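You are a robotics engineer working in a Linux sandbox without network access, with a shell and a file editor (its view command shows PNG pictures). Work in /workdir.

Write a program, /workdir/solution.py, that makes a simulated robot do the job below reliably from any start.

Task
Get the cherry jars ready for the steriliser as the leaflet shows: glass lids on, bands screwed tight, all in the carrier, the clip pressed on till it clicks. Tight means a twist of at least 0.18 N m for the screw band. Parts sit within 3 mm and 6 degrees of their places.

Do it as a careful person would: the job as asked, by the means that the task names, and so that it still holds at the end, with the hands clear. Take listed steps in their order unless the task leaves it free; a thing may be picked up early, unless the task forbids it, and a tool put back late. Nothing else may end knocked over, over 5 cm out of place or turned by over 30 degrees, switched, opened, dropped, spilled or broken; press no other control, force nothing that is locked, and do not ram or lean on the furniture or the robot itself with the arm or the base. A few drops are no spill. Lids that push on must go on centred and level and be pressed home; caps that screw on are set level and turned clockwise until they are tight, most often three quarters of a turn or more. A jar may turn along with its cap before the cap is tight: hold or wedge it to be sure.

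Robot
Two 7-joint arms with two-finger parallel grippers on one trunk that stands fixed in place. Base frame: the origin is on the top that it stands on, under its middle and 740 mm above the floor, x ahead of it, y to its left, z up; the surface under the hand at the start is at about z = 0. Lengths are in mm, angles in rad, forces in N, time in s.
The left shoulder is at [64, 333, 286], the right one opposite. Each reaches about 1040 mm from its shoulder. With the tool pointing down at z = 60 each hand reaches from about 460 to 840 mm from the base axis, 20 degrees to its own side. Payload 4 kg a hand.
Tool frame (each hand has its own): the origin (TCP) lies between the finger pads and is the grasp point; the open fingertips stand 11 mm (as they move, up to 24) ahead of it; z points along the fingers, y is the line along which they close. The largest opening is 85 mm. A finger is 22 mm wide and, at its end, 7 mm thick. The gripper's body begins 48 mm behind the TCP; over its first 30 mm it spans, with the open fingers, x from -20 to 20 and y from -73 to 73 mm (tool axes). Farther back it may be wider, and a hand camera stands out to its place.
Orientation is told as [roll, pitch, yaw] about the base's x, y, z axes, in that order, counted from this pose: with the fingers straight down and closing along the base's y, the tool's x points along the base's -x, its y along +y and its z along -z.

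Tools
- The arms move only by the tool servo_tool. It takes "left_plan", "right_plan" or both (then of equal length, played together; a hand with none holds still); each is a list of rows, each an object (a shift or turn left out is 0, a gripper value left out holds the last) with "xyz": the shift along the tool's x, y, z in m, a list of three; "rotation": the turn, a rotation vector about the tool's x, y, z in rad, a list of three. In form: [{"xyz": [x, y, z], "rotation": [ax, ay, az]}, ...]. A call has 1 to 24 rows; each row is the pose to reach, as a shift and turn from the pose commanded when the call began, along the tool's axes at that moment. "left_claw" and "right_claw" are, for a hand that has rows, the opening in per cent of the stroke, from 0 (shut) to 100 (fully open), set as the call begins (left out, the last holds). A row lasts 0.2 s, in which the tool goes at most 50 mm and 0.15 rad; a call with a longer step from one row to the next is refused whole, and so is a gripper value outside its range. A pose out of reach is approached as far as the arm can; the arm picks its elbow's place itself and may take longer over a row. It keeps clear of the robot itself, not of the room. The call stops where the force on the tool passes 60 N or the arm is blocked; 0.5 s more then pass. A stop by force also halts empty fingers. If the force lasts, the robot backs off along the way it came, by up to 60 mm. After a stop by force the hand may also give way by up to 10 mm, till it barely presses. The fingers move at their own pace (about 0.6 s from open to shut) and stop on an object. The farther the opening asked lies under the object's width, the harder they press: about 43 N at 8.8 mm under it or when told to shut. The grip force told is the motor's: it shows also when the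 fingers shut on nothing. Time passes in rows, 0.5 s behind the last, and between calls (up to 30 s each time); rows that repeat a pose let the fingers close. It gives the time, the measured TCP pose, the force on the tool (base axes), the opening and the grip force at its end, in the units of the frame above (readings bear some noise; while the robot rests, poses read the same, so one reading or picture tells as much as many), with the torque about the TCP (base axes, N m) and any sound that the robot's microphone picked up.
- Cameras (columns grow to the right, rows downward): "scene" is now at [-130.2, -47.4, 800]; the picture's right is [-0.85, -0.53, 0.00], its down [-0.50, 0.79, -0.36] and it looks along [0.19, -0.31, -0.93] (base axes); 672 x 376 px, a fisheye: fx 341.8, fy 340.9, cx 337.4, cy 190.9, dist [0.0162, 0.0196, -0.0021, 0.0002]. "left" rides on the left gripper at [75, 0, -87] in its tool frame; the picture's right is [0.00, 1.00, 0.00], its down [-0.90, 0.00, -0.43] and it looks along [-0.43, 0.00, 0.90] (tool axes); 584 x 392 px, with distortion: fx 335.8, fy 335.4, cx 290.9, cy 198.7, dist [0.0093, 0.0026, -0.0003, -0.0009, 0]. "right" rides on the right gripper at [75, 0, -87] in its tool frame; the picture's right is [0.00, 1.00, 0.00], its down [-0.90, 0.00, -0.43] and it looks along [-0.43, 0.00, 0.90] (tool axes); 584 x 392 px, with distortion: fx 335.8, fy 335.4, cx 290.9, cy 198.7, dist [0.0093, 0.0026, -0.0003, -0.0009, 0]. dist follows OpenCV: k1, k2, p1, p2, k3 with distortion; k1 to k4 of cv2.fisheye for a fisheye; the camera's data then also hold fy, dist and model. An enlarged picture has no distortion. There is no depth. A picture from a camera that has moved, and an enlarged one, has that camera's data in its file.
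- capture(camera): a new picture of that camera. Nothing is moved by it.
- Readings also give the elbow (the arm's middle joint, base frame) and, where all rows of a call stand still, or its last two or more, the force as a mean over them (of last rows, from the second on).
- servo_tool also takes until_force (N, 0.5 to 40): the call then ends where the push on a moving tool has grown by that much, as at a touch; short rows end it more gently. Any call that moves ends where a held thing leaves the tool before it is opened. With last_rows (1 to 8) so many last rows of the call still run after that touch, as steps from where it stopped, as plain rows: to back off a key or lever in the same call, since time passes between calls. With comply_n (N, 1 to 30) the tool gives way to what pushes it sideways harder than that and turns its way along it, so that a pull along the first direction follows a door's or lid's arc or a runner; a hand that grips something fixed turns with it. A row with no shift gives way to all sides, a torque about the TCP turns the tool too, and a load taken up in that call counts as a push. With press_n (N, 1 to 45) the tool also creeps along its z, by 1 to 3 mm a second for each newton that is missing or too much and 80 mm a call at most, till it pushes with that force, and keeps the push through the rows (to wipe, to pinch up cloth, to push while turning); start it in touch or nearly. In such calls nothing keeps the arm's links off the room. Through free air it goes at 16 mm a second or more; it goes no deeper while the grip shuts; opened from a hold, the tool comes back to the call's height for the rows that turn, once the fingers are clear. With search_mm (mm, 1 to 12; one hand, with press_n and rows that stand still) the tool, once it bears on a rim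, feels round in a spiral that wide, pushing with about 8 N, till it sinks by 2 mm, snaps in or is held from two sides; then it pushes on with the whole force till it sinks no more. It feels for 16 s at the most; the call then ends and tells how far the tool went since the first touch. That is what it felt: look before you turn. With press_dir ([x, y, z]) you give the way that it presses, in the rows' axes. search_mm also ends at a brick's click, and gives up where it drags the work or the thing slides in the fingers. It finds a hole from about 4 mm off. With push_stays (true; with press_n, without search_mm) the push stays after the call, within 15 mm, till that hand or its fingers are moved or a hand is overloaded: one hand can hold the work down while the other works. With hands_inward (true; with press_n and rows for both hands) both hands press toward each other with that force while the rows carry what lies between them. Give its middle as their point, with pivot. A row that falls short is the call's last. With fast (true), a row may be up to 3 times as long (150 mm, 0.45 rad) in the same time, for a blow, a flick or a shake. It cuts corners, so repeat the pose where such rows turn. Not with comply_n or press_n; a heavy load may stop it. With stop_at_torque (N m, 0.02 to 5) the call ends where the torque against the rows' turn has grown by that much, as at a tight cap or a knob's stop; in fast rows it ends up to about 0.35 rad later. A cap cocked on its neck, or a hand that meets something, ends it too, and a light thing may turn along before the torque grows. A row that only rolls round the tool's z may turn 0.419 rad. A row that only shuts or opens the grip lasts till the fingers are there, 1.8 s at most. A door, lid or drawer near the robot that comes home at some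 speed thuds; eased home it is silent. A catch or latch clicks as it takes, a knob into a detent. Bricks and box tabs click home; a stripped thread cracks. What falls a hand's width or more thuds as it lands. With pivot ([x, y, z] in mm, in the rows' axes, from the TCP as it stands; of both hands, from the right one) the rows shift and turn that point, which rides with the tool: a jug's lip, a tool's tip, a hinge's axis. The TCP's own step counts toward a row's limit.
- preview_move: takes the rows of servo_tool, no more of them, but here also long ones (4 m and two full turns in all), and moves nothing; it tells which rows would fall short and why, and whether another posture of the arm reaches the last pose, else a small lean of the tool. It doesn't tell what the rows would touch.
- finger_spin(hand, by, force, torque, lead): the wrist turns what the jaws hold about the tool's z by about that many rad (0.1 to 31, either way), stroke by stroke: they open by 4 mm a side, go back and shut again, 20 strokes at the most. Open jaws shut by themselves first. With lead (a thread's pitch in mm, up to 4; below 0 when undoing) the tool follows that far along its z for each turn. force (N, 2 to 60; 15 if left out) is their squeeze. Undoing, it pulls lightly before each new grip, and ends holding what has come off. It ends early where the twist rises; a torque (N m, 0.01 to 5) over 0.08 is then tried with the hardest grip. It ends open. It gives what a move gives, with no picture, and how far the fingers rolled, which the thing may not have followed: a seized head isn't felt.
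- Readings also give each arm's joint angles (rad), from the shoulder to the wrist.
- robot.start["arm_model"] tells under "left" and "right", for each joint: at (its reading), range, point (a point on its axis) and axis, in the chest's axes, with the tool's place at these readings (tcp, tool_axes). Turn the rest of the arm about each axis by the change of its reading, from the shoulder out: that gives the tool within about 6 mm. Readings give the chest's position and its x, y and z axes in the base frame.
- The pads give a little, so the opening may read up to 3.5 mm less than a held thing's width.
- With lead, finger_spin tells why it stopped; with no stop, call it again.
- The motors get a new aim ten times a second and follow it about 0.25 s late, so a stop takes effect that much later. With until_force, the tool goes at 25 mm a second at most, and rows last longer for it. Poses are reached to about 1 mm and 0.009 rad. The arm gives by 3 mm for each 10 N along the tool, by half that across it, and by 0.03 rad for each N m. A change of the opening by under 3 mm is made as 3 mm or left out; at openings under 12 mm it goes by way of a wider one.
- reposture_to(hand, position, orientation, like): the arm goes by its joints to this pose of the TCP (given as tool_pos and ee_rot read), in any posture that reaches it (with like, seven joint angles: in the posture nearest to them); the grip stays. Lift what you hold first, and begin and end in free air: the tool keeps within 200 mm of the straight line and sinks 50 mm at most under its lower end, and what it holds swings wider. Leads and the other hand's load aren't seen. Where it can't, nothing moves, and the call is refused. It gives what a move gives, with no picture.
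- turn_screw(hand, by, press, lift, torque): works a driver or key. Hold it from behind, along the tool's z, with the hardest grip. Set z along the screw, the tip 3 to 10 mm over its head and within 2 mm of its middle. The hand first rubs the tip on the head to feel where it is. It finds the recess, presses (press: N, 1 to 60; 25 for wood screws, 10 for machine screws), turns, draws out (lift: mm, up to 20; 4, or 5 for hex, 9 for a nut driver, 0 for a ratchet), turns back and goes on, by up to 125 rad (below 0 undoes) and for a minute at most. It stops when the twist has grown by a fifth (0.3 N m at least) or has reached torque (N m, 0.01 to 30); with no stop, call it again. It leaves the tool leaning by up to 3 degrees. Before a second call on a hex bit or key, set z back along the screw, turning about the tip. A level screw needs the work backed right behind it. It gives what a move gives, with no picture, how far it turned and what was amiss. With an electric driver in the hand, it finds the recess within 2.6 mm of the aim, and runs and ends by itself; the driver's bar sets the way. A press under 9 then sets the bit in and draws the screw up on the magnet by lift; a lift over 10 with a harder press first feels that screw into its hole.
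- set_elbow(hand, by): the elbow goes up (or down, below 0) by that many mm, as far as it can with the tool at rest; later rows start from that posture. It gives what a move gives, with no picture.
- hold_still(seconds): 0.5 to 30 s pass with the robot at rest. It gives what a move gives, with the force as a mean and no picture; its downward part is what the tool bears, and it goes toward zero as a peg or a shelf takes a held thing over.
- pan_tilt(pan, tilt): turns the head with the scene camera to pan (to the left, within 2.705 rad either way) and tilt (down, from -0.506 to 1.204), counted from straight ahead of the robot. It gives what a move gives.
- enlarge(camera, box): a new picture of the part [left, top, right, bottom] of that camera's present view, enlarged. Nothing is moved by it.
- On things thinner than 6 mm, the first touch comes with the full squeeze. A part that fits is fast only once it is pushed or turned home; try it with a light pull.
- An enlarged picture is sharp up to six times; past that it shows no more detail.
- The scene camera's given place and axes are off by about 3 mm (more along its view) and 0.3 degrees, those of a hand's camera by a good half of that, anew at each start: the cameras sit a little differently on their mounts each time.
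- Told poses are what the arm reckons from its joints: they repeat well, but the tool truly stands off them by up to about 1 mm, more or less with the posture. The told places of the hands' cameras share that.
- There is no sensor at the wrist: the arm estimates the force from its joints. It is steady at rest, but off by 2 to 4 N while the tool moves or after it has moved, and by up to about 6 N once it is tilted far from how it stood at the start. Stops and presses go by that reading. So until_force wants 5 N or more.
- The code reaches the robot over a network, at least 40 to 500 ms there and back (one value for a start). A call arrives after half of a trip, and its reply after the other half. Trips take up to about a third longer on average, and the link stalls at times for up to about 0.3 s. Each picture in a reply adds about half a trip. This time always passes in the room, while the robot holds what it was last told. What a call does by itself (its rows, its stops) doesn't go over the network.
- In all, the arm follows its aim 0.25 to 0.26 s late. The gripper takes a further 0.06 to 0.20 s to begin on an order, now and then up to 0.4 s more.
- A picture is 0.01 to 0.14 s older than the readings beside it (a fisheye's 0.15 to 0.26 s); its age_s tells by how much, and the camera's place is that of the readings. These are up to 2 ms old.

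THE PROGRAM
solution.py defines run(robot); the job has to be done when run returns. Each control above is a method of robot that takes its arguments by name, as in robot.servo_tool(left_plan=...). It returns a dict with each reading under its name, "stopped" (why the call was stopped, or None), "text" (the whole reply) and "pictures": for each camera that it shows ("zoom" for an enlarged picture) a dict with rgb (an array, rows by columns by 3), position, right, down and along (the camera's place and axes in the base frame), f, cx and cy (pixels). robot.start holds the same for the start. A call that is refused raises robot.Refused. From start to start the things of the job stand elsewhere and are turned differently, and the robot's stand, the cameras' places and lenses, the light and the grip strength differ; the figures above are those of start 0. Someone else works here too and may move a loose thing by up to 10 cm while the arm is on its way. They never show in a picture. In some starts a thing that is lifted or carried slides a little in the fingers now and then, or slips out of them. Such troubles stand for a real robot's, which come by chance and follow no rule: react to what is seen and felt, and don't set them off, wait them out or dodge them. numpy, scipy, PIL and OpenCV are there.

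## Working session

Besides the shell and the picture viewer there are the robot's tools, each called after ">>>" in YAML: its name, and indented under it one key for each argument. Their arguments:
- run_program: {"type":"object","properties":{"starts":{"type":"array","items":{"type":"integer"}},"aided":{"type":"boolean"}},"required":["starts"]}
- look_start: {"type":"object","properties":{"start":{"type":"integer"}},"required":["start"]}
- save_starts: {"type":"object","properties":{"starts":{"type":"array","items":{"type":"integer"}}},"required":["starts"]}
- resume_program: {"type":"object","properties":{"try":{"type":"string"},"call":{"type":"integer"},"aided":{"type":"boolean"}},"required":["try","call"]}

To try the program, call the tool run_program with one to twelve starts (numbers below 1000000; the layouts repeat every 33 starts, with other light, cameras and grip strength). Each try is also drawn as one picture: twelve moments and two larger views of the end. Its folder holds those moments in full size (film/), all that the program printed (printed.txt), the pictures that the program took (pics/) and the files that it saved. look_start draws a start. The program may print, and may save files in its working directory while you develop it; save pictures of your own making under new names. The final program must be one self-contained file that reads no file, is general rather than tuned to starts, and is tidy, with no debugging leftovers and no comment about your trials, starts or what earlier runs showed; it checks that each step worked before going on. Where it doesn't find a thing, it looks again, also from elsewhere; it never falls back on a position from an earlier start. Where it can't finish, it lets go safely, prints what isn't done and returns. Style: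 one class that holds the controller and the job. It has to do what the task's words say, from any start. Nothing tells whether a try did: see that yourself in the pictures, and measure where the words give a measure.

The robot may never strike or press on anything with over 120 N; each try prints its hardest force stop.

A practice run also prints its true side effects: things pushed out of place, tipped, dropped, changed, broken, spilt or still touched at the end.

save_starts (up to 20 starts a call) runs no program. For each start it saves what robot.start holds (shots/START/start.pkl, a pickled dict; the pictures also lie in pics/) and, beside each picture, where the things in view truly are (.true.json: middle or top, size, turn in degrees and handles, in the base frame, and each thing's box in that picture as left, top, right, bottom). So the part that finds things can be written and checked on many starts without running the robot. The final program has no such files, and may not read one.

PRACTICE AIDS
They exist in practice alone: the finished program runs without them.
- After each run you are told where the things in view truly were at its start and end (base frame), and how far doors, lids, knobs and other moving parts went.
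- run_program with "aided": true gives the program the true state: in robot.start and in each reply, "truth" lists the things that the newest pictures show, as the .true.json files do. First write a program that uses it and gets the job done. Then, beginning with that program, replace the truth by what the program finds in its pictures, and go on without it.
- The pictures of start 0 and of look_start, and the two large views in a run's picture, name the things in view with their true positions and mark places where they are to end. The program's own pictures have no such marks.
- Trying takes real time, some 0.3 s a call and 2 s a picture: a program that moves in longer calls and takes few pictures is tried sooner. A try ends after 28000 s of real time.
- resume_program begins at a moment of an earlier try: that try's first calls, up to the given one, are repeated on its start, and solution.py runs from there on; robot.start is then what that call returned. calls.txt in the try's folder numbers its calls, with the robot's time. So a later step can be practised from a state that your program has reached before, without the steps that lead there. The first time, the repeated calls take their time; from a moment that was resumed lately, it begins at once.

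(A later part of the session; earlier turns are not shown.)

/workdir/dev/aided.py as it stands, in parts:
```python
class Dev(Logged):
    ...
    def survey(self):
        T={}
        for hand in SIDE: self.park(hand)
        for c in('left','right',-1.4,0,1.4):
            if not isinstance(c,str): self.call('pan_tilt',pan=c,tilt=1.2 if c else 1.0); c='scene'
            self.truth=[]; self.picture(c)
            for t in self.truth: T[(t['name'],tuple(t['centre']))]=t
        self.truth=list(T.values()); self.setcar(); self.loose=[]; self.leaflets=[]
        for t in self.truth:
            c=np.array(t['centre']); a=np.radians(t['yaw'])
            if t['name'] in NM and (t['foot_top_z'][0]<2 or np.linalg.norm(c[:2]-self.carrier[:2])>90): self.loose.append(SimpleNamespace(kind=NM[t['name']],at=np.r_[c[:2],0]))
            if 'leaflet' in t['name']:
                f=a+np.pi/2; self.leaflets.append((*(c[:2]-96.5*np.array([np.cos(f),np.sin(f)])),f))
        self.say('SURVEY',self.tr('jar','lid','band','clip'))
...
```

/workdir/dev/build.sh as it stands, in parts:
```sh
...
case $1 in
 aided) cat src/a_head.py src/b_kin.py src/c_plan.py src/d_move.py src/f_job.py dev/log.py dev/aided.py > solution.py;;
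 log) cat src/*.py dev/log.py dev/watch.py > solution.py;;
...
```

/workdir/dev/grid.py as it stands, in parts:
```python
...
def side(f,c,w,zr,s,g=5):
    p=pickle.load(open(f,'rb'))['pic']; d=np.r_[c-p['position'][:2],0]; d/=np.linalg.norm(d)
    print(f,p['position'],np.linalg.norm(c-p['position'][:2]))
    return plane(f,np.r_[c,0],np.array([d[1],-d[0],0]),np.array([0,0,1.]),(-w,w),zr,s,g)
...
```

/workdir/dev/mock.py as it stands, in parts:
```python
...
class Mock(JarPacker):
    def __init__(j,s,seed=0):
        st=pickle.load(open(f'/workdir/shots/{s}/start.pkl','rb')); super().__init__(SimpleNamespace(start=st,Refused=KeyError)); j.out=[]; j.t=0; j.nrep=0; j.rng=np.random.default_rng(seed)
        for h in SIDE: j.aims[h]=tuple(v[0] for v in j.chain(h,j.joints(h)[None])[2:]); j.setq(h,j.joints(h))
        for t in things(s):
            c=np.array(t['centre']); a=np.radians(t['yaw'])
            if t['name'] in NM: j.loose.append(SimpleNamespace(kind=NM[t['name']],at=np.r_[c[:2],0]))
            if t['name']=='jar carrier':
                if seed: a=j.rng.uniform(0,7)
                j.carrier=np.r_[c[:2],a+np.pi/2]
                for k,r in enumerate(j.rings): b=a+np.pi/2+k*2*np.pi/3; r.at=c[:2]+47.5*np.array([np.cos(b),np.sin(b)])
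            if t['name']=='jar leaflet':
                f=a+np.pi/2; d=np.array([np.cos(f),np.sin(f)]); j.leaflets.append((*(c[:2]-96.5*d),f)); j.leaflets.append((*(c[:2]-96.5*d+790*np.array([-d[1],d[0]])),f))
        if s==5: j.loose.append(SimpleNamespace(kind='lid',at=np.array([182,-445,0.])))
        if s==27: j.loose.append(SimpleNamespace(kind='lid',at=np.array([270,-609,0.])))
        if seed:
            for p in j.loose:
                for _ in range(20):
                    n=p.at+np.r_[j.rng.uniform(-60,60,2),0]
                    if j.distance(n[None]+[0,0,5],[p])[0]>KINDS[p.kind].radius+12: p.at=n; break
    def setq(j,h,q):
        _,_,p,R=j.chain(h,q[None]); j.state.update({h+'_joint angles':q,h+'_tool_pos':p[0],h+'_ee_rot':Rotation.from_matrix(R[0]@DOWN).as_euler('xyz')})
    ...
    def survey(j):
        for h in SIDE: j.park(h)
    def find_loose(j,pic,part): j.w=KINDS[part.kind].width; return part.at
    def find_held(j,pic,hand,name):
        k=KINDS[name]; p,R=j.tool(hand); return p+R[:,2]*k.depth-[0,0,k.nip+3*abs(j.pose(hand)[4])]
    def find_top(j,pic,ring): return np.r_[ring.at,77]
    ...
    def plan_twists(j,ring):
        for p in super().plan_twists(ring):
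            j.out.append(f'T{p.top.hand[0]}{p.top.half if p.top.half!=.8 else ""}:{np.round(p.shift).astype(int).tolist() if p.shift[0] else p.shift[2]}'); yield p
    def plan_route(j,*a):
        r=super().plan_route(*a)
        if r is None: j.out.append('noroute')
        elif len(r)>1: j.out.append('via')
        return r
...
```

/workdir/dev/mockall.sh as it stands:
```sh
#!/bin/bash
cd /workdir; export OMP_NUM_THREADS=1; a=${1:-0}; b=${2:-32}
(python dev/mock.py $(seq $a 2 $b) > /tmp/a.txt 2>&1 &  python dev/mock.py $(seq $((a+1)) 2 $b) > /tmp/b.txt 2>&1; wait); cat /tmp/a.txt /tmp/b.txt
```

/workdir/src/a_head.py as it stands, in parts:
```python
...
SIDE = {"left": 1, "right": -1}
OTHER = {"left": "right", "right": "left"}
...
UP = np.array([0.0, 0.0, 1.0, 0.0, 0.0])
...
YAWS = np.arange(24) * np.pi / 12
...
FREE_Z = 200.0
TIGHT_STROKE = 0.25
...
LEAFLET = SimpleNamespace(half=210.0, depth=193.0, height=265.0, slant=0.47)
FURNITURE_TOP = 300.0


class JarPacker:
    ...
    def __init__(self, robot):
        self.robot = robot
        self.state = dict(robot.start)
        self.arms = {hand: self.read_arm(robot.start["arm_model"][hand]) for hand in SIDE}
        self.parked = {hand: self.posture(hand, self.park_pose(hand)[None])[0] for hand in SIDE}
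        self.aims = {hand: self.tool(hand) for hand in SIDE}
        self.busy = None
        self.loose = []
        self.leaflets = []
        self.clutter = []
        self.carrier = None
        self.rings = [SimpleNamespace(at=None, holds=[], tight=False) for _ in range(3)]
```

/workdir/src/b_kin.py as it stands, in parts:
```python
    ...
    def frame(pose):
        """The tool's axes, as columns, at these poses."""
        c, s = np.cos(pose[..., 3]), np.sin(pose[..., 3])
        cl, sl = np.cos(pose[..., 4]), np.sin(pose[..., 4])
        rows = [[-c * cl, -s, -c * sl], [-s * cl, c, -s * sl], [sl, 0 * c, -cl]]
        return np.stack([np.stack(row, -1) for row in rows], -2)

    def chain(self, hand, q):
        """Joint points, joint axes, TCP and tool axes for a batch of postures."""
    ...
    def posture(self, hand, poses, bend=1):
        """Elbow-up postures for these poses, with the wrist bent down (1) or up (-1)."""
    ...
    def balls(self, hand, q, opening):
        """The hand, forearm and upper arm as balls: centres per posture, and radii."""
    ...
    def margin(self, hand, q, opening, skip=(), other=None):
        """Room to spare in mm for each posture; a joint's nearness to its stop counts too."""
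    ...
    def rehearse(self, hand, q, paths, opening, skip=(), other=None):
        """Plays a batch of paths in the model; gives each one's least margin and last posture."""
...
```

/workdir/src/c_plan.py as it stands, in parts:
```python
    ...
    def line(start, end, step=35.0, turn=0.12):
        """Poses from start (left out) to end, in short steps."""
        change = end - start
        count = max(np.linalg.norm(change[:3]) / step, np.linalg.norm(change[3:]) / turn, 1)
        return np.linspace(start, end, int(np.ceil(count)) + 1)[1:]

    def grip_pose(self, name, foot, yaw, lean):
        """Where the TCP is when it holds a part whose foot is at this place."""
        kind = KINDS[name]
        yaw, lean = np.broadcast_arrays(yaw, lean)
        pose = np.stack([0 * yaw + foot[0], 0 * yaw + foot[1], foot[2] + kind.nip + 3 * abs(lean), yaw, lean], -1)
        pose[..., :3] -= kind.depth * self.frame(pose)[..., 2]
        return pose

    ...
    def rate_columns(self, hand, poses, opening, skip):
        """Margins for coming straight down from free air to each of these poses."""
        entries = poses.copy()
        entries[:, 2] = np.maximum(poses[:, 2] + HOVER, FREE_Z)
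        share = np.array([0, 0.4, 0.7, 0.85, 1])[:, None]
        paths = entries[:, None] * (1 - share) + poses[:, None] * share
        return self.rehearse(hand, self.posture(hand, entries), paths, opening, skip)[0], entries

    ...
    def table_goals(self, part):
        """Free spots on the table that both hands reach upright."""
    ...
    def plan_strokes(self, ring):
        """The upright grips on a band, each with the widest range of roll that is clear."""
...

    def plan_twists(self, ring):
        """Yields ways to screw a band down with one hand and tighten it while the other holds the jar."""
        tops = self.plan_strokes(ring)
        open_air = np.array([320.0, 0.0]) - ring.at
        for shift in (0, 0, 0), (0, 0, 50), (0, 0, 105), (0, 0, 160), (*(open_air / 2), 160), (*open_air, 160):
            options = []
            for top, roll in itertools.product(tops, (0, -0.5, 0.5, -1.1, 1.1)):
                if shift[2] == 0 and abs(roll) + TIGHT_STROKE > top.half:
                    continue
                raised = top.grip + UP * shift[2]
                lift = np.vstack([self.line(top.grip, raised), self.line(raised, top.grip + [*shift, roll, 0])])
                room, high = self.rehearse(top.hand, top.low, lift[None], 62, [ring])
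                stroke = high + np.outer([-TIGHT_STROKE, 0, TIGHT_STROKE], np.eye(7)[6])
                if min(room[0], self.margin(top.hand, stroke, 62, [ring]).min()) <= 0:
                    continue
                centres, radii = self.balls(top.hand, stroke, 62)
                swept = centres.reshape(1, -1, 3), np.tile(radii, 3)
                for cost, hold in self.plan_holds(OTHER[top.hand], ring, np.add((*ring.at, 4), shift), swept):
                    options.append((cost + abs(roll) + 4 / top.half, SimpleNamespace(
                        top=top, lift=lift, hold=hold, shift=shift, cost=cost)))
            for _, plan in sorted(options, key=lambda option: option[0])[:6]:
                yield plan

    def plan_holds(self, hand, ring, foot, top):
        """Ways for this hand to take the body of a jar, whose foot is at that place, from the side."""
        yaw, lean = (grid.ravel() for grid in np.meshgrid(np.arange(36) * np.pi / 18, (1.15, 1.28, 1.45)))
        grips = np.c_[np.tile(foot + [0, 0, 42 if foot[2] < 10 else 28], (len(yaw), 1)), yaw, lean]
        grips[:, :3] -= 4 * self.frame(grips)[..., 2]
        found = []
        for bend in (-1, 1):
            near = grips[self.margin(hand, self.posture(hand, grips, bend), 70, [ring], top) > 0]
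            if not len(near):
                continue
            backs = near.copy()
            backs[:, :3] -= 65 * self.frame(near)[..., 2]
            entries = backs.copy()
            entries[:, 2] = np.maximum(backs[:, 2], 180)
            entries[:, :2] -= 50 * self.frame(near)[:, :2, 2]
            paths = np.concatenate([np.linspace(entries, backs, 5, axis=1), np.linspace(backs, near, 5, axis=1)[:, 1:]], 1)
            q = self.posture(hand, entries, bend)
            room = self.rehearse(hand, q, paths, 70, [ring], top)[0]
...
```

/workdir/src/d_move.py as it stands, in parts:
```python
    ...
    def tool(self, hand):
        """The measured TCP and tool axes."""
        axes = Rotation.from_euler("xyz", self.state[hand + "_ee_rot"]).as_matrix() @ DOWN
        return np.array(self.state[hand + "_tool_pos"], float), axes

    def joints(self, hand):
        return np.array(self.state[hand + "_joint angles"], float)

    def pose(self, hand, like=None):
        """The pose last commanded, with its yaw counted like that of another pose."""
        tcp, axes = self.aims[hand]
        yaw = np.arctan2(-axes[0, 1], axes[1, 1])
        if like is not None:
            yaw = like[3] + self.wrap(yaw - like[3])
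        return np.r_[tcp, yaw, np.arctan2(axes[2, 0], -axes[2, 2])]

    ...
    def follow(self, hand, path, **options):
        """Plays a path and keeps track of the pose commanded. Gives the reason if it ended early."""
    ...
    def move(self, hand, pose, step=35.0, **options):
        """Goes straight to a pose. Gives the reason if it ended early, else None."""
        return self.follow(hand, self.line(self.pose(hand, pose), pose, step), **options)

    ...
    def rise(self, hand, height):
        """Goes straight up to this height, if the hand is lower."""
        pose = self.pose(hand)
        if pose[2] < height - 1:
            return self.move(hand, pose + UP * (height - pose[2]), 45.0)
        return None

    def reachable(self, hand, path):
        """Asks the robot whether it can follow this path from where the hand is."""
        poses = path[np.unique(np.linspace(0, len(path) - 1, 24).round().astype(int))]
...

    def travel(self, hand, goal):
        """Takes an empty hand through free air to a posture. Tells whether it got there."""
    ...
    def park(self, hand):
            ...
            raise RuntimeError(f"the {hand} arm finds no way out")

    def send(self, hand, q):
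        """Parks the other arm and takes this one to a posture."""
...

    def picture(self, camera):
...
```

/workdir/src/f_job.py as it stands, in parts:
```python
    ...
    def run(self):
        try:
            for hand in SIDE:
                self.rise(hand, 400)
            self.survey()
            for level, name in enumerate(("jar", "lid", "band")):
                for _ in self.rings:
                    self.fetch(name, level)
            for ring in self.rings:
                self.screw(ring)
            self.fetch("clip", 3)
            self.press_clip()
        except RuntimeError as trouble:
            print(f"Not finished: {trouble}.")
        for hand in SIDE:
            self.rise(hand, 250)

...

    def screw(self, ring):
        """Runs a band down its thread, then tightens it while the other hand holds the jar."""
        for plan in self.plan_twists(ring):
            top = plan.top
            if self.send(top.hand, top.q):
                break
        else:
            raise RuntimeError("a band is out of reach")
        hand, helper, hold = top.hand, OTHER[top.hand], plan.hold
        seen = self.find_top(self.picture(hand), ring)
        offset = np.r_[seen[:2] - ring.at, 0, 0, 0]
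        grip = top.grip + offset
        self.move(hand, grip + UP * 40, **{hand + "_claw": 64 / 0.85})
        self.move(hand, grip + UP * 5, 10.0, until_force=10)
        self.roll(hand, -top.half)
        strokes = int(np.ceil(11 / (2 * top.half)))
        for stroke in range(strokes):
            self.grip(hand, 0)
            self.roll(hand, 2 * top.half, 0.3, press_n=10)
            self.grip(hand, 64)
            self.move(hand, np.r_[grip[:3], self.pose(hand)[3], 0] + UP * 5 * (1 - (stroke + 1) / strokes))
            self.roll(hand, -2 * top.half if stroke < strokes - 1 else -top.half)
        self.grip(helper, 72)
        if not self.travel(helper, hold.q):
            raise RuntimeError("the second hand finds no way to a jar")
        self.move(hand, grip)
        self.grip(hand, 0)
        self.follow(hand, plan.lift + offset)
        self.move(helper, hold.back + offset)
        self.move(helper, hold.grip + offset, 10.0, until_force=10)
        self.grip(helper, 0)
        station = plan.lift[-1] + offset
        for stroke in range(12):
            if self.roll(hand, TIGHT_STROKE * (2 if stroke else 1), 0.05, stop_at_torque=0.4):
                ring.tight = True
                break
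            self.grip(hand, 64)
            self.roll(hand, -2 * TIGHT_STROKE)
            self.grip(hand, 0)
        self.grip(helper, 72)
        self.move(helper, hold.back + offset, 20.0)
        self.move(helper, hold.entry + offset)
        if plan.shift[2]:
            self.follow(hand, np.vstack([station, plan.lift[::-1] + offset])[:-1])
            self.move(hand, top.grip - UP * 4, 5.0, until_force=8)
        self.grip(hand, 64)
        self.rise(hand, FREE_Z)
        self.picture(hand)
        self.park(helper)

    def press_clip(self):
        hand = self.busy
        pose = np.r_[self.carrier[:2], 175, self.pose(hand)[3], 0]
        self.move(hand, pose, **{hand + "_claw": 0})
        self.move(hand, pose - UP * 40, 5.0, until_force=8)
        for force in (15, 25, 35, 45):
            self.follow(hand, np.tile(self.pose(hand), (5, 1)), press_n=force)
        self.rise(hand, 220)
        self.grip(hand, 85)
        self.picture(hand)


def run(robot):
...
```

```bash
cd /workdir && cat > /tmp/dbg2.py <<'E'
import sys; sys.argv=['x']
exec(open('/workdir/dev/mock.py').read().split("if __name__")[0])
np.set_printoptions(precision=2,suppress=True,linewidth=200)
for s in range(33):
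    j=Mock(s)
    if s==0: print(j.arms['left'].limits.T)
    print(s,*[f"{h[0]} {j.tool(h)[0].round(0)} {j.joints(h)} m{j.margin(h,j.joints(h)[None],85,(),j.balls(OTHER[h],j.joints(OTHER[h])[None],85))[0]:.0f}" for h in SIDE])
E
OMP_NUM_THREADS=1 python /tmp/dbg2.py
```

```text
[[-3.05 -2.2  -3.05  0.03 -3.05 -2.04 -3.05]
 [ 3.05  2.2   3.05  2.53  3.05  2.04  3.05]]
0 l [369. -73. 379.] [ 0.91  0.48 -0.01  1.    0.    1.66  2.23] m60 r [ 411. -552.  376.] [ 0.    0.28  0.79  1.38 -0.2   1.56 -2.37] m80
1 l [541. -44. 331.] [ 0.65  0.8  -0.04  0.58  0.03  1.77  2.48] m39 r [ 409. -613.  319.] [-0.49  0.34  0.28  1.42 -0.09  1.4  -2.37] m112
2 l [459. -17. 364.] [ 0.73  0.54  0.04  0.95 -0.02  1.65  2.44] m62 r [ 394. -435.  328.] [ 0.63  0.14  1.08  1.71 -0.13  1.37 -2.67] m58
3 l [457. -48. 399.] [ 0.76  0.62 -0.01  0.7   0.    1.83  2.38] m27 r [ 468. -419.  319.] [ 0.64  0.47  1.32  1.54 -0.45  1.48 -2.44] m96
4 l [426. 174. 352.] [-0.11  0.27 -0.68  1.46  0.17  1.47  2.57] m64 r [ 474. -266.  297.] [-0.62  0.56 -1.25  1.54  0.53  1.43  2.48] m95
5 l [459. -27. 384.] [ 0.76  0.56  0.07  0.84 -0.04  1.73  2.44] m46 r [ 392. -488.  379.] [ 0.09  0.13  0.63  1.5  -0.08  1.53 -2.6 ] m72
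6 l [457. -58. 368.] [ 0.8   0.62  0.07  0.8  -0.04  1.73  2.39] m47 r [ 396. -372.  306.] [-2.27 -0.76 -1.22  1.75 -0.71  1.68 -2.06] m57
7 l [434. 327. 326.] [-0.92  0.46 -1.38  1.59  0.45  1.46  2.65] m15 r [368. -82. 387.] [ 0.62  0.2  -0.07  1.38  0.01  1.56  2.45] m80
8 l [542.  41. 298.] [ 0.38  0.65 -0.34  0.99  0.2   1.52  2.48] m88 r [ 372. -270.  334.] [ 2.07 -0.54  1.28  1.78  0.52  1.54  2.29] m85
9 l [460.  -7. 398.] [ 0.69  0.54 -0.01  0.84  0.01  1.76  2.44] m39 r [ 383. -488.  334.] [-0.04  0.12  0.48  1.65 -0.06  1.38 -2.61] m69
10 l [364.  91. 342.] [ 0.26  0.22 -0.51  1.53  0.11  1.42  2.37] m109 r [ 318. -202.  384.] [ 1.84 -0.25  1.09  1.7   0.22  1.56  2.38] m80
11 l [369. -70. 370.] [ 0.9   0.47 -0.01  1.04  0.    1.63  2.23] m67 r [ 431. -526.  357.] [ 0.06  0.29  0.76  1.42 -0.2   1.5  -2.45] m92
12 l [457. -47. 373.] [ 0.79  0.6   0.07  0.81 -0.04  1.73  2.41] m46 r [ 415. -627.  318.] [-0.41  0.38  0.44  1.37 -0.16  1.42 -2.29] m108
13 l [543. -29. 312.] [ 0.64  0.76  0.01  0.71 -0.    1.67  2.51] m58 r [ 412. -630.  296.] [-0.58  0.38  0.19  1.42 -0.07  1.35 -2.37] m117
14 l [542. -28. 300.] [ 0.58  0.76 -0.15  0.77  0.1   1.62  2.46] m68 r [ 350. -520.  367.] [-0.24  0.07  0.38  1.59 -0.03  1.48 -2.52] m86
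15 l [452. -83. 308.] [ 0.8   0.65 -0.03  0.93  0.02  1.56  2.32] m81 r [ 406. -479.  333.] [ 0.38  0.21  0.98  1.62 -0.18  1.4  -2.52] m86
16 l [459.  36. 395.] [ 0.59  0.46 -0.08  0.99  0.04  1.7   2.48] m52 r [ 363. -283.  378.] [ 1.99 -0.53  1.18  1.67  0.48  1.67  2.33] m58
17 l [543.  -9. 336.] [ 0.61  0.73 -0.01  0.7   0.    1.71  2.53] m50 r [ 455. -431.  339.] [ 0.55  0.35  1.15  1.52 -0.33  1.48 -2.53] m84
18 l [459. -24. 364.] [ 0.74  0.55  0.04  0.93 -0.02  1.67  2.44] m59 r [ 412. -472.  321.] [ 0.35  0.22  0.92  1.64 -0.18  1.37 -2.54] m82
19 l [456.  61. 387.] [ 0.46  0.41 -0.23  1.09  0.09  1.65  2.48] m63 r [ 452. -302.  360.] [-0.8   0.61 -1.56  1.45  0.61  1.67  2.44] m59
20 l [452. -83. 317.] [ 0.83  0.65  0.05  0.9  -0.03  1.59  2.35] m74 r [ 423. -507.  332.] [ 0.19  0.27  0.86  1.54 -0.21  1.42 -2.46] m99
21 l [459.  19. 361.] [ 0.56  0.48 -0.17  1.06  0.08  1.61  2.43] m71 r [ 406. -470.  353.] [ 0.42  0.2   1.    1.57 -0.16  1.46 -2.56] m80
22 l [426. 174. 341.] [-0.09  0.27 -0.65  1.5   0.16  1.43  2.58] m76 r [ 405. -218.  363.] [-0.3   0.18 -0.74  1.53  0.12  1.48  2.7 ] m50
23 l [456. -61. 371.] [ 0.76  0.63 -0.05  0.77  0.03  1.74  2.35] m44 r [ 424. -622.  296.] [-0.55  0.39  0.2   1.41 -0.08  1.35 -2.39] m112
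24 l [456. -60. 396.] [ 0.77  0.64 -0.02  0.66  0.02  1.84  2.36] m25 r [ 354. -475.  391.] [-0.18  0.02  0.29  1.57 -0.01  1.55 -2.67] m57
25 l [543.  15. 333.] [ 0.5   0.69 -0.19  0.8   0.12  1.67  2.5 ] m59 r [ 374. -268.  334.] [ 2.08 -0.54  1.29  1.77  0.52  1.54  2.29] m85
26 l [449. 103. 305.] [ 0.15  0.41 -0.57  1.42  0.22  1.38  2.42] m107 r [ 456. -295.  328.] [-0.77  0.56 -1.43  1.52  0.56  1.53  2.49] m86
27 l [369. -73. 338.] [ 0.94  0.48  0.05  1.13 -0.02  1.53  2.25] m86 r [ 411. -473.  305.] [ 0.33  0.23  0.9   1.68 -0.19  1.32 -2.53] m84
28 l [454. -70. 375.] [ 0.81  0.65  0.05  0.72 -0.03  1.77  2.37] m38 r [ 415. -470.  380.] [ 0.46  0.23  1.09  1.47 -0.2   1.56 -2.52] m80
29 l [458. -42. 398.] [ 0.76  0.61  0.03  0.72 -0.02  1.81  2.4 ] m29 r [ 320. -331.  394.] [ 1.74 -0.58  0.95  1.72  0.47  1.76  2.36] m40
30 l [459. -40. 382.] [ 0.73  0.59 -0.04  0.8   0.02  1.75  2.38] m42 r [ 426. -539.  332.] [-0.12  0.29  0.55  1.48 -0.15  1.43 -2.47] m97
31 l [453. -82. 297.] [ 0.83  0.65  0.05  0.97 -0.03  1.52  2.36] m88 r [ 441. -624.  318.] [-0.42  0.42  0.38  1.3  -0.15  1.44 -2.35] m104
32 l [459.  15. 376.] [ 0.57  0.49 -0.18  0.99  0.08  1.66  2.42] m60 r [ 379. -260.  336.] [ 2.13 -0.53  1.32  1.75  0.52  1.54  2.28] m84
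```

```bash
cd /workdir && python - <<'E'
import re
p='src/c_plan.py'; s=open(p).read()
i=s.index('    def plan_twists'); 
s=s[:i]+'''    def plan_twists(self, ring):
        """Yields ways to tighten a band with one hand while the other holds the jar.

        Where the second hand can't get at the jar in its ring, the first one lifts it.
        """
        tops = self.plan_strokes(ring)
        open_air = np.array([320.0, 0.0]) - ring.at
        for shift in (0, 0, 0), (0, 0, 50), (0, 0, 105), (0, 0, 160), (*(open_air / 2), 160), (*open_air, 160):
            options = []
            for top, roll in itertools.product(tops, (0, -0.5, 0.5, -1.1, 1.1)):
                if shift[2] == 0 and abs(roll) + TIGHT_STROKE > top.half:
                    continue
                raised = top.grip + UP * shift[2]
                lift = np.vstack([self.line(top.grip, raised), self.line(raised, top.grip + [*shift, roll, 0])])
                room, high = self.rehearse(top.hand, top.low, lift[None], 62, [ring])
                stroke = high + np.outer([-TIGHT_STROKE, 0, TIGHT_STROKE], np.eye(7)[6])
                if min(room[0], self.margin(top.hand, stroke, 62, [ring]).min()) <= 0:
                    continue
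                centres, radii = self.balls(top.hand, stroke, 62)
                swept = centres.reshape(1, -1, 3), np.tile(radii, 3)
                for cost, hold in self.plan_holds(OTHER[top.hand], ring, np.add((*ring.at, 4), shift), swept):
                    cost += abs(roll) + 3 * (top.hand != self.busy)
                    options.append((cost, SimpleNamespace(top=top, lift=lift, hold=hold, shift=shift)))
            for _, plan in sorted(options, key=lambda option: option[0])[:4]:
                helper = OTHER[plan.top.hand]
                waiting = self.balls(plan.top.hand, plan.top.q[None], 62)
                if self.plan_route(helper, self.parked[helper], plan.hold.q, waiting):
                    yield plan

    def plan_holds(self, hand, ring, foot, top):
        """Ways for this hand to take the body of a jar, whose foot is at that place, from the side."""
        leans = (1.15, 1.28, 1.45) + (-1.15, -1.4) * int(foot[2] > 100)
        yaw, lean = (grid.ravel() for grid in np.meshgrid(np.arange(36) * np.pi / 18, leans))
        grips = np.c_[np.tile(foot + [0, 0, 42 if foot[2] < 10 else 28], (len(yaw), 1)), yaw, lean]
        grips[:, :3] -= 4 * self.frame(grips)[..., 2]
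        found = []
        for bend in (-1, 1):
            near = grips[self.margin(hand, self.posture(hand, grips, bend), 70, [ring], top) > 0]
            if not len(near):
                continue
            backs = near.copy()
            backs[:, :3] -= 65 * self.frame(near)[..., 2]
            entries = backs.copy()
            entries[:, 2] = np.maximum(backs[:, 2], 180)
            entries[:, :2] -= 50 * self.frame(near)[:, :2, 2]
            paths = np.concatenate([np.linspace(entries, backs, 5, axis=1), np.linspace(backs, near, 5, axis=1)[:, 1:]], 1)
            q = self.posture(hand, entries, bend)
            room = self.rehearse(hand, q, paths, 70, [ring], top)[0]
            for i in np.argsort(-room)[:2]:
                if room[i] > 1:
                    found.append((100 / (room[i] + 2) + np.abs(q[i] - self.parked[hand]).max(), SimpleNamespace(
                        entry=entries[i], q=q[i], back=backs[i], grip=near[i], room=room[i])))
        return found

    def plan_route(self, hand, start, goal, other):
        """Postures to pass on a clear way through joint space, or None."""
        def room(q):
            return np.minimum(self.margin(hand, q, 85, (), other), self.chain(hand, q)[2][:, 2] - floor)

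        def penalty(a, b):
            rooms = room(np.linspace(a, b, 3 + int(np.abs(b - a).max() / 0.06)))
            least = rooms[1:-1].min() - min(0, rooms[0] - 2, rooms[-1] - 2)
            return 1e6 if least <= 0 else max(0.0, min(25, rooms[0], rooms[-1]) - least) / 3

        floor = min(FREE_Z, *self.chain(hand, np.array([start, goal]))[2][:, 2]) - 40
        if penalty(start, goal) < 1:
            return [goal]
        random = np.random.default_rng(0)
        share = np.clip(random.uniform(-1.5, 2.5, (600, 1)) + random.normal(0, 0.7, (600, 7)), 0, 1)
        noise = random.normal([0, -0.5, 0, -0.2, 0, 0, 0], [0.3, 0.35, 0.1, 0.4, 0.3, 0.3, 0.2], (600, 7))
        nodes = start + share * (goal - start) + noise * random.uniform(0.2, 1.2, (600, 1))
        nodes = np.vstack([start, goal, nodes[room(nodes) > 25][:200]])
        costs = 1 + np.linalg.norm((nodes[:, None] - nodes) * [1.5, 1.5, 1, 1.2, 0.7, 0.7, 0.3], axis=2) ** 1.3
        checked = set()
        for _ in range(300):
            total, before = dijkstra(costs, indices=1, return_predecessors=True)
            if total[0] >= 1e6:
                break
            way = [0]
            while way[-1] != 1:
                way.append(before[way[-1]])
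            fresh = [edge for edge in itertools.pairwise(way) if edge not in checked]
            if not fresh:
                return list(nodes[way[1:]])
            for a, b in fresh:
                checked.add((a, b))
                costs[a, b] = costs[b, a] = costs[a, b] + penalty(nodes[a], nodes[b])
        return None
'''
open(p,'w').write(s)
p='src/f_job.py'; s=open(p).read()
s=s.replace('''            for hand in SIDE:
                self.rise(hand, 400)
            self.survey()''','''            self.survey()''')
i=s.index('    def screw('); k=s.index('    def press_clip')
s=s[:i]+'''    def screw(self, ring):
        self.run_down(ring)
        self.tighten(ring)

    def run_down(self, ring):
        """Turns a band down its thread, stroke by stroke."""
        for top in sorted(self.plan_strokes(ring), key=lambda top: (-top.half, top.hand != self.busy)):
            if self.send(top.hand, top.q):
                break
        else:
            raise RuntimeError("a band is out of reach")
        hand = top.hand
        seen = self.find_top(self.picture(hand), ring)
        grip = top.grip + np.r_[seen[:2] - ring.at, 0, 0, 0]
        self.move(hand, grip + UP * 40, **{hand + "_claw": 64 / 0.85})
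        self.move(hand, grip + UP * 5, 10.0, until_force=10)
        self.roll(hand, -top.half)
        strokes = int(np.ceil(11 / (2 * top.half)))
        for stroke in range(strokes):
            self.grip(hand, 0)
            self.roll(hand, 2 * top.half, 0.3, press_n=10)
            self.grip(hand, 64)
            self.move(hand, np.r_[grip[:3], self.pose(hand)[3], 0] + UP * 5 * (1 - (stroke + 1) / strokes))
            self.roll(hand, -2 * top.half if stroke < strokes - 1 else -top.half)
        self.rise(hand, FREE_Z)

    def tighten(self, ring):
        """Twists a band tight while the other hand holds the jar."""
        for plan in self.plan_twists(ring):
            top, hold = plan.top, plan.hold
            hand, helper = top.hand, OTHER[top.hand]
            approach = np.vstack([self.line(hold.entry, hold.back), self.line(hold.back, hold.grip)])
            if self.send(hand, top.q) and self.travel(helper, hold.q) and self.reachable(helper, approach):
                break
        else:
            raise RuntimeError("the second hand finds no way to a jar")
        seen = self.find_top(self.picture(hand), ring)
        offset = np.r_[seen[:2] - ring.at, 0, 0, 0]
        grip = top.grip + offset
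        self.move(hand, grip + UP * 35, **{hand + "_claw": 64 / 0.85})
        self.move(hand, grip, 10.0, until_force=10)
        self.grip(hand, 0)
        self.follow(hand, plan.lift + offset)
        self.move(helper, hold.back + offset, **{helper + "_claw": 70 / 0.85})
        self.picture(helper)
        self.move(helper, hold.grip + offset, 10.0, until_force=10)
        self.grip(helper, 0)
        self.picture(helper)
        station = plan.lift[-1] + offset
        for stroke in range(12):
            if self.roll(hand, TIGHT_STROKE * (2 if stroke else 1), 0.05, stop_at_torque=0.4):
                ring.tight = True
                break
            self.grip(hand, 64)
            self.roll(hand, -2 * TIGHT_STROKE)
            self.grip(hand, 0)
        self.picture(helper)
        self.grip(helper, 70)
        self.move(helper, hold.back + offset, 20.0)
        self.move(helper, hold.entry + offset)
        if plan.shift[2]:
            self.follow(hand, np.vstack([station, plan.lift[::-1] + offset])[:-1])
            self.move(hand, grip - UP * 4, 5.0, until_force=8)
        self.grip(hand, 64)
        self.move(hand, top.entry)
        self.picture(hand)
        self.park(helper)

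'''+s[k:]
open(p,'w').write(s)
p='src/a_head.py'; s=open(p).read()
s=s.replace("        self.clutter = []\n","        self.clutter = [UNSEEN]\n").replace("FURNITURE_TOP = 300.0\n","FURNITURE_TOP = 300.0\nUNSEEN = (0, 0, 1e4, LEAFLET.height)\n")
open(p,'w').write(s)
p='dev/mock.py'; s=open(p).read()
s=s.replace("        for h in SIDE: j.park(h)\n","        for h in SIDE: j.park(h)\n        j.clutter=[]\n")
s=s.replace("""f'T{p.top.hand[0]}{p.top.half if p.top.half!=.8 else ""}:{np.round(p.shift).astype(int).tolist() if p.shift[0] else p.shift[2]}'""","""f'T{p.top.hand[0]}:{np.round(p.shift).astype(int).tolist() if p.shift[0] else p.shift[2]}/{p.hold.room:.0f}{"-" if p.hold.grip[4]<0 else ""}'""")
s=s.replace("elif len(r)>1: j.out.append('via')","elif len(r)>1 and sys._getframe(1).f_code.co_name=='travel': j.out.append('v'*(len(r)-1))")
s=s.replace("        if seed:\n            for p","        j.clutter=[]\n        if seed:\n            for p").replace("    def setq(","        j.clutter=[UNSEEN]\n    def setq(")
open(p,'w').write(s)
p='dev/aided.py'; s=open(p).read()
s=s.replace("self.loose=[]; self.leaflets=[]","self.loose=[]; self.leaflets=[]; self.clutter=[]")
open(p,'w').write(s)
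E
time bash dev/mockall.sh
```

```text
0 v jL jL v jLh350 lL v lR lR bR bR bR Tl:105/12- v noroute noroute noroute noroute noroute noroute noroute noroute Tl:105/13- Tl:0/12 v v v cR | 600s rep39 cpu29
2 jR jR jR lL-0.2 lR lR bL bL bL+0.3 Tr:0/4 noroute noroute noroute noroute noroute noroute noroute noroute Tr:105/20- Tl:0/11 v v cR | 636s rep48 cpu23
Not finished: the second hand finds no way to a jar.
4 v jR v jR-0.2 ~jL-0.6h280 jL lL v lR+0.2 lR-0.3 v bR v bL v bR noroute noroute noroute noroute noroute noroute noroute noroute noroute noroute noroute noroute noroute noroute noroute noroute | 373s rep28 cpu32
6 jR jR v jL lL lL-0.2 v lR bR v bL-0.2 bL noroute noroute noroute noroute Tl:105/18- Tl:0/12 v v Tl:50/4 cL | 650s rep44 cpu19
8 jR+0.2 jR-0.3 jL lL lL lL bL bL bR Tl:0/1 Tr:0/6 v v noroute noroute noroute noroute noroute noroute noroute noroute Tr:105/15- cR | 598s rep42 cpu20
10 v jR jR-0.2 jL lL lL lL bL bL bL Tr:0/4 v v Tr:0/8 v v noroute noroute noroute noroute noroute noroute noroute noroute Tr:105/18- cR | 588s rep41 cpu21
12 jR jR jR lR lR-0.2 lL-0.3 bL bR bR-0.2 Tr:0/2 noroute Tr:0/7 Tl:0/10 v v cL | 578s rep37 cpu8
14 jR jR jL lL lR lR bL bL-0.2 bL Tl:50/5 Tr:0/12 v v Tr:0/8 vv vv cR | 613s rep43 cpu12
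16 jR jR jL lL lR lR-0.2 bR bR bL noroute noroute noroute noroute noroute noroute noroute noroute Tl:105/16- Tl:0/12 v v Tr:0/12 v v cR | 642s rep48 cpu24
18 jL jR jR lR lR-0.2 lR bL+0.2 bR bR Tr:0/12 noroute noroute noroute noroute noroute noroute noroute noroute Tr:105/16- Tl:0/12 v v cR | 626s rep45 cpu20
20 jR jR jR v lL lL-0.2 lL-0.2 bL bR bR Tr:0/8 v v noroute noroute noroute noroute Tr:105/16- v v Tl:0/12 v v cR | 629s rep50 cpu16
22 jL jR jL lL lL lL bL bL-0.2 bR Tr:50/2 Tr:0/12 v v noroute noroute noroute noroute noroute noroute noroute noroute noroute noroute noroute noroute Tr:160/19- cR | 596s rep33 cpu34
24 jR jR jR lL lL-0.2 lL+0.3 bL bR bR Tl:50/4 v v Tr:0/4 noroute noroute noroute noroute noroute noroute noroute noroute Tr:105/20- cL | 625s rep46 cpu30
26 jR jL jL lL lL lL bL bL bL Tr:0/6 v v noroute noroute noroute noroute Tr:50/4 v v Tl:0/12 v v cR | 630s rep50 cpu24
28 jL jL jL lL lL lL-0.2 bL+0.2 bR ~bR-0.6 bL Tr:0/7 vv vv Tl:0/3 v v Tr:0/12 v v cR | 670s rep52 cpu14
30 jL jL jL-0.2 lL lL lL bR bR bL-0.3 Tr:0/4 v v noroute noroute noroute noroute noroute noroute noroute noroute Tr:105/14- Tl:0/12 v v cL | 622s rep48 cpu27
32 jR jR jR lR lR lR bL bL bL Tl:50/4 noroute noroute noroute noroute noroute noroute noroute noroute Tl:105/18- Tl:0/9 v v cR | 581s rep35 cpu32
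1 v jR jR jR lL-0.2 lL lL+0.2 bL bL bR Tl:0/6 v v Tr:0/12 v v noroute noroute noroute noroute noroute noroute noroute noroute Tr:105/14- cR | 619s rep47 cpu28
3 jL jR jR-0.2 lL lR v lL bL bL bR Tl:0/5 Tr:0/12 v v noroute noroute noroute noroute noroute noroute noroute noroute noroute noroute noroute noroute Tr:160/19- cR | 631s rep50 cpu29
5 jR jR jR lL lL lL+0.3 bL-0.2 bL bR noroute noroute noroute noroute noroute noroute noroute noroute Tr:105/14- Tl:0/12 v v Tr:0/12 v v cR | 634s rep49 cpu24
7 v v jR v jR-0.2 jL-0.3h351 v lR lR-0.2 lR bR v bL bL+0.3 v Tr:50/4 v v noroute noroute noroute noroute noroute noroute noroute noroute noroute noroute noroute noroute Tr:160/18- v v Tl:0/10 v v cR | 669s rep55 cpu28
9 v jR jR jR lR lL lL+0.2 bL bL bR Tr:105/14- vv v Tr:0/10 v v noroute noroute noroute noroute Tl:50/9 v v cL | 617s rep47 cpu17
11 v jL jL v jR v lL v lR lR bR bR-0.2 bR Tl:105/15- v noroute noroute noroute noroute noroute noroute noroute noroute Tl:105/15- Tl:0/12 v v cL | 619s rep42 cpu23
13 jR jR jR v lL lL+0.2 v lR bR bR bR noroute noroute Tl:105/12- v noroute noroute noroute noroute noroute noroute noroute noroute Tl:105/18- Tl:0/12 v v cL | 612s rep43 cpu27
15 v jL jL jL v lR-0.2 lR lR v bL v bR bR Tl:0/12 v v v Tl:105/15- noroute noroute noroute noroute noroute noroute noroute noroute noroute noroute noroute noroute Tl:160/19- v cR | 611s rep43 cpu30
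17 jR jR jL lL lL lR bR bL bL-0.3 Tl:0/7 v v Tr:0/12 v v Tr:105/13- cR | 617s rep47 cpu11
Not finished: a jar is out of reach.
19 jR v jR+0.2h280 | 75s rep7 cpu3
21 jR jL jR lR lL lL+0.3 bR bL bR Tl:0/12 v v Tr:0/6 Tr:0/4 v v cR | 652s rep56 cpu8
23 jR jR jR-0.2 lR lR v lL+0.2 bR bL bL Tr:50/1 noroute noroute noroute noroute noroute noroute noroute noroute Tr:105/18- Tl:0/12 v v cR | 633s rep47 cpu23
25 jR jR jR-0.2 lR lL lL-0.2 bL bR bR Tl:0/4 noroute noroute noroute noroute noroute noroute noroute noroute Tl:105/17- Tl:0/5 v v cL | 606s rep39 cpu29
27 v jL jL-0.2 v ~jR v jL lL+0.2 v lR-0.3 ~lR v lL bL v bR-0.3 v bL+0.3 Tl:0/1 v v v noroute noroute noroute noroute noroute noroute noroute noroute Tl:105/18- v noroute noroute noroute noroute noroute noroute noroute noroute Tl:105/11- cL | 738s rep56 cpu25
29 jR jR jR lR lR-0.2 lR bL bR bL-0.2 Tl:0/5 Tr:0/12 v v noroute noroute noroute noroute noroute noroute noroute noroute noroute noroute noroute noroute Tr:160/19- cR | 610s rep42 cpu44
31 jR jR jR v lL lL lL-0.3 bL bL bR+0.2 Tl:0/4 noroute noroute noroute noroute noroute noroute noroute noroute Tl:105/14- Tl:0/10 v v cR | 641s rep43 cpu26
real	6m26.428s
user	12m3.108s
sys	0m31.464s
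```

```bash
cd /workdir && python - <<'E'
p='src/c_plan.py'; s=open(p).read()
s=s.replace("""            near = grips[self.margin(hand, self.posture(hand, grips, bend), 70, [ring], top) > 0]
""","""            q = self.posture(hand, grips, bend)
            near = grips[(self.margin(hand, q, 70, [ring], top) > 0) & (q[:, 0] < 1.5)]
""").replace("if room[i] > 1:","if room[i] > 2:")
open(p,'w').write(s)
E
cat > /tmp/dbg.py <<'E'
import sys; sys.argv=['x']
exec(open('/workdir/dev/mock.py').read().split("if __name__")[0])
np.set_printoptions(precision=2,suppress=True,linewidth=200)
class D(Mock):
    def plan_route(j,hand,start,goal,other):
        r=super().plan_route(hand,start,goal,other)
        if r is None:
            print(hand,'goal',goal,'tcp',j.chain(hand,goal[None])[2][0],j.margin(hand,goal[None],85,(),other))
        return r
j=D(4); j.run(); print(' '.join(j.out))
j=D(19); j.survey()
for part in j.loose:
  if part.kind=='jar':
    print(part.at,[g.foot for g in j.table_goals(part)])
    for hand in SIDE:
      for lean in (0,.17,-.17,.3,-.3,.42,-.42,.55,-.55):
        r=j.rate_columns(hand,j.grip_pose('jar',part.at,YAWS,lean),72,[part])[0]
        if r.max()>0: print(hand,lean,r.round().astype(int))
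print(j.leaflets)
E
OMP_NUM_THREADS=1 python /tmp/dbg.py 2>&1 | head -80
```

```text
jR jR-0.2 ~jL-0.6h280 jL lL lR+0.2 lR-0.3 bR bL bR Tr:105/3- Tr:105/14- Tl:0/7 cL
[130. -20.   0.] [array([140., -20.,   0.]), array([200., -60.,   0.]), array([180.,  40.,   0.]), array([ 400., -220.,    0.])]
left 0 [-11  -1  17  30  22  16  17  23  30  30  30  30  30  30  30  30  22  16   3 -25  27  12  -4 -11]
left 0.17 [ 12  16  27  30  29  20  14  15  21  26  17  14  14  18  29  20  14  15  -5 -28   8  24  15  12]
left -0.17 [ -4  -6  13  20  14  15  22  30  30  30  30  30  30  30  30  30  29  20  14 -21  21   7 -11  -5]
left 0.3 [ 29  30  30  30  27  17  10   7   9  18   4  -1  -1   7  19  11  10  16  -9 -29   0  30  30  30]
left -0.3 [-21  -4   7  11  10  16  24  30  30  30  30  30  30  30  30  30  27  17  10 -14   9   3  -9 -22]
left 0.42 [ 30  30  30  30  -1  -1  -3 -10  -1  -1  -4  -8  -7  -1  10   5   9  10 -12 -30   0  21  30  30]
left -0.42 [-35 -11   2   5   9  18  26  30  30  30  30  30  30  30  30  30  -1  -1  -3 -10  -1  -1 -17 -37]
left 0.55 [ 30  30  30  27 -31  -1  -1  -1  -1  -7  -3  -5 -11   0   1  -1   8   5 -14 -30  -3  15  30  30]
left -0.55 [-11 -14   1  -1   8  19  28  30  30  30  30  30  30  30  30  27   0  -1  -1  -1  -1  -7 -21  -5]
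right 0 [-11  -1  17  30  21 -31   8  23  30  30  30  30  30  30  30  30  22  16  17  23  30  12  -4 -11]
right 0.17 [ 12  16  27  30   2 -32  -2  15  21  26  17  14  14  18  21  15  10   9  10  14  20  24  15  12]
right -0.17 [ -4  -6  13  14  10 -27  10  14  20  27  30  30  30  30  30  30  29  20  14  15  21   7 -11  -5]
right 0.3 [ 29  30  30  22  -1 -33  -7  10  12  19   4  -1  -1   7   5  -3  -5  -7  -4  -2   6  18  30  30]
right -0.3 [-21  -4   5  -3  -5 -23  -4  -2   6  18  30  30  30  30  30  30  30  23  15  10  12   3  -9 -22]
right 0.42 [ 30  30  30  13  -2 -33 -10   7   6  13  -4  -8  -7  -1  -2   0 -12 -17 -13  -4  -1  12  30  30]
right -0.42 [-35 -11  -2   0 -12 -14 -13  -4  -1  12  30  30  30  30  30  30  30  24  16   7   6  -4 -17 -37]
right 0.55 [ 30  30  25   7  -5 -34 -13   2  -1   3  -3  -5 -11   0  -6 -18  -9 -16 -13   0  -2  -4  30  30]
right -0.55 [-11 -14  -6 -18  -9 -16 -13   0  -2   8  30  30  30  30  30  30  30  26  16   5  -1  -5 -21  -5]
[-118.  294.    0.] [array([220., -80.,   0.]), array([180.,  40.,   0.]), array([260., 100.,   0.]), array([520.,   0.,   0.])]
left 0.3 [-19 -20 -18 -12  -5 -24 -12  -1  -4 -13 -30 -28 -15 -32  -3   0   1  -4  -9  -6 -18   0  -9 -15]
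left -0.3 [-11   7  13   8   1  -4 -10  -6 -18   0  -9 -15 -19 -20 -18 -12  -5 -24 -12  -1  -4 -13 -30 -28]
left 0.42 [-35 -36 -32 -24 -12 -26 -10  -8  -1   3 -18 -35 -19 -33  -9  -1   2   7  -4  -2 -18  -6 -18 -28]
left -0.42 [-14   8  30  27  19   7  -4  -2 -18  -6 -18 -28 -34 -36 -32 -24 -12 -26 -10  -8  -1   3 -18 -35]
left -0.55 [-16   9  30  30  30  24   8  -6 -15 -11 -27 -41 -51 -52 -47 -35 -19  -2  -6  -1   2   0  -9 -34]
right 0 [  1   1   1   1   1   1   1 -35   1   1   1   1   1   1   1   1   1   1   1   1   1   1   1   1]
right 0.17 [  3  11  23  20  12  -9 -41 -44 -47 -16 -21 -23 -20 -16 -19 -16 -10  -2  -3   4  14  19   8   2]
right -0.17 [-20 -16 -19 -16 -10  -2  -3 -34  14  19   8   2   3   3   8  15  12  -9 -41 -45 -46 -16 -21 -23]
right 0.3 [ -4 -11  -7 -13  -1  -1  -1  -1  -1  -1  -1 -41 -47 -34 -42 -36 -22 -17  -4   3  22  23  11   3]
right -0.3 [-47 -34 -42 -36 -22 -16  -4 -34  22  23  11  -1  -4  -7   0 -14  -1  -1  -1  -1  -1  -1  -1 -41]
right 0.42 [-12 -29 -26  -1  -1  -1  -1  -1  -1  -1  -1  -1 -64 -53 -63 -50 -47 -33 -10   0  30  25  13  -5]
right -0.42 [-64 -53 -63 -50 -47 -33 -10 -32  30  25  13  -5 -15 -29 -26  -1  -1  -1  -1  -1  -1  -1  -1  -1]
right 0.55 [-34 -68 -61  -1  -1  -1  -1  -1  -1  -1  -1  -1 -44 -64 -67 -55 -71 -41 -27   0  30  25  16  -4]
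right -0.55 [-43 -64 -67 -55 -71 -41 -27 -29  30  25  13 -18 -36 -68 -61  -1  -1  -1  -1  -1  -1  -1  -1  -1]
[-89. 391.   0.] [array([220., -80.,   0.]), array([180.,  40.,   0.]), array([260., 100.,   0.]), array([520.,   0.,   0.])]
left -0.3 [ -1  -8 -26 -32 -16  -3 -29  -8 -16 -25 -27 -28 -21 -16  -8 -29 -18  -7 -13  -4  -2  -1   1   2]
left -0.42 [  0 -18 -34 -12   0 -14  -2 -14 -25 -34 -38 -38 -34 -25 -14  -2 -14   0   0   4  13  19  13   4]
left -0.55 [  0 -26 -22   5  -1  -8  -3 -19 -34 -46 -52 -58 -47 -34 -19  -3  -9  -2   9  22  30  25  16   5]
right 0.17 [ -1  -1  -1  -1  -1  -1  -1  -1  -1  -1  -1  -1  -1  -1  -1  -1 -16   7  14  20  16   4 -60  -1]
right -0.17 [ -1  -1  -1  -1 -16   7   6 -24  -1  -7 -60  -1  -1  -1  -1  -1  -1  -1  -1  -1  -1  -1  -1  -1]
right 0.3 [ -1  -1  -1  -1  -1  -1  -1  -1  -1  -1  -1  -1  -1  -1  -1 -16  -2   1  16  23   3  -7 -17 -27]
right -0.3 [ -1  -1  -1 -16  -2   1  13 -22  -8 -12 -28 -28  -1  -1  -1  -1  -1  -1  -1  -1  -1  -1  -1  -1]
right 0.42 [ -1  -1  -1  -1  -1  -1  -1  -1  -1  -1  -1  -1  -1  -1 -35 -28 -10   0  12  17  -3 -10 -41 -62]
right -0.42 [ -1  -1 -35 -28 -10   0   9 -19  -5 -27 -41 -62  -1  -1  -1  -1  -1  -1  -1  -1  -1  -1  -1  -1]
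right 0.55 [ -1  -1  -1  -1  -1  -1  -1  -1  -1  -1  -1  -1  -1  -1 -54 -37 -29  -6   0  10   0 -13 -49 -88]
[(np.float64(274.16335872090485), np.float64(191.86279100149574), np.float64(0.5585053606381853)), (np.float64(-144.47286002332703), np.float64(861.8207869650723), np.float64(0.5585053606381853))]
```

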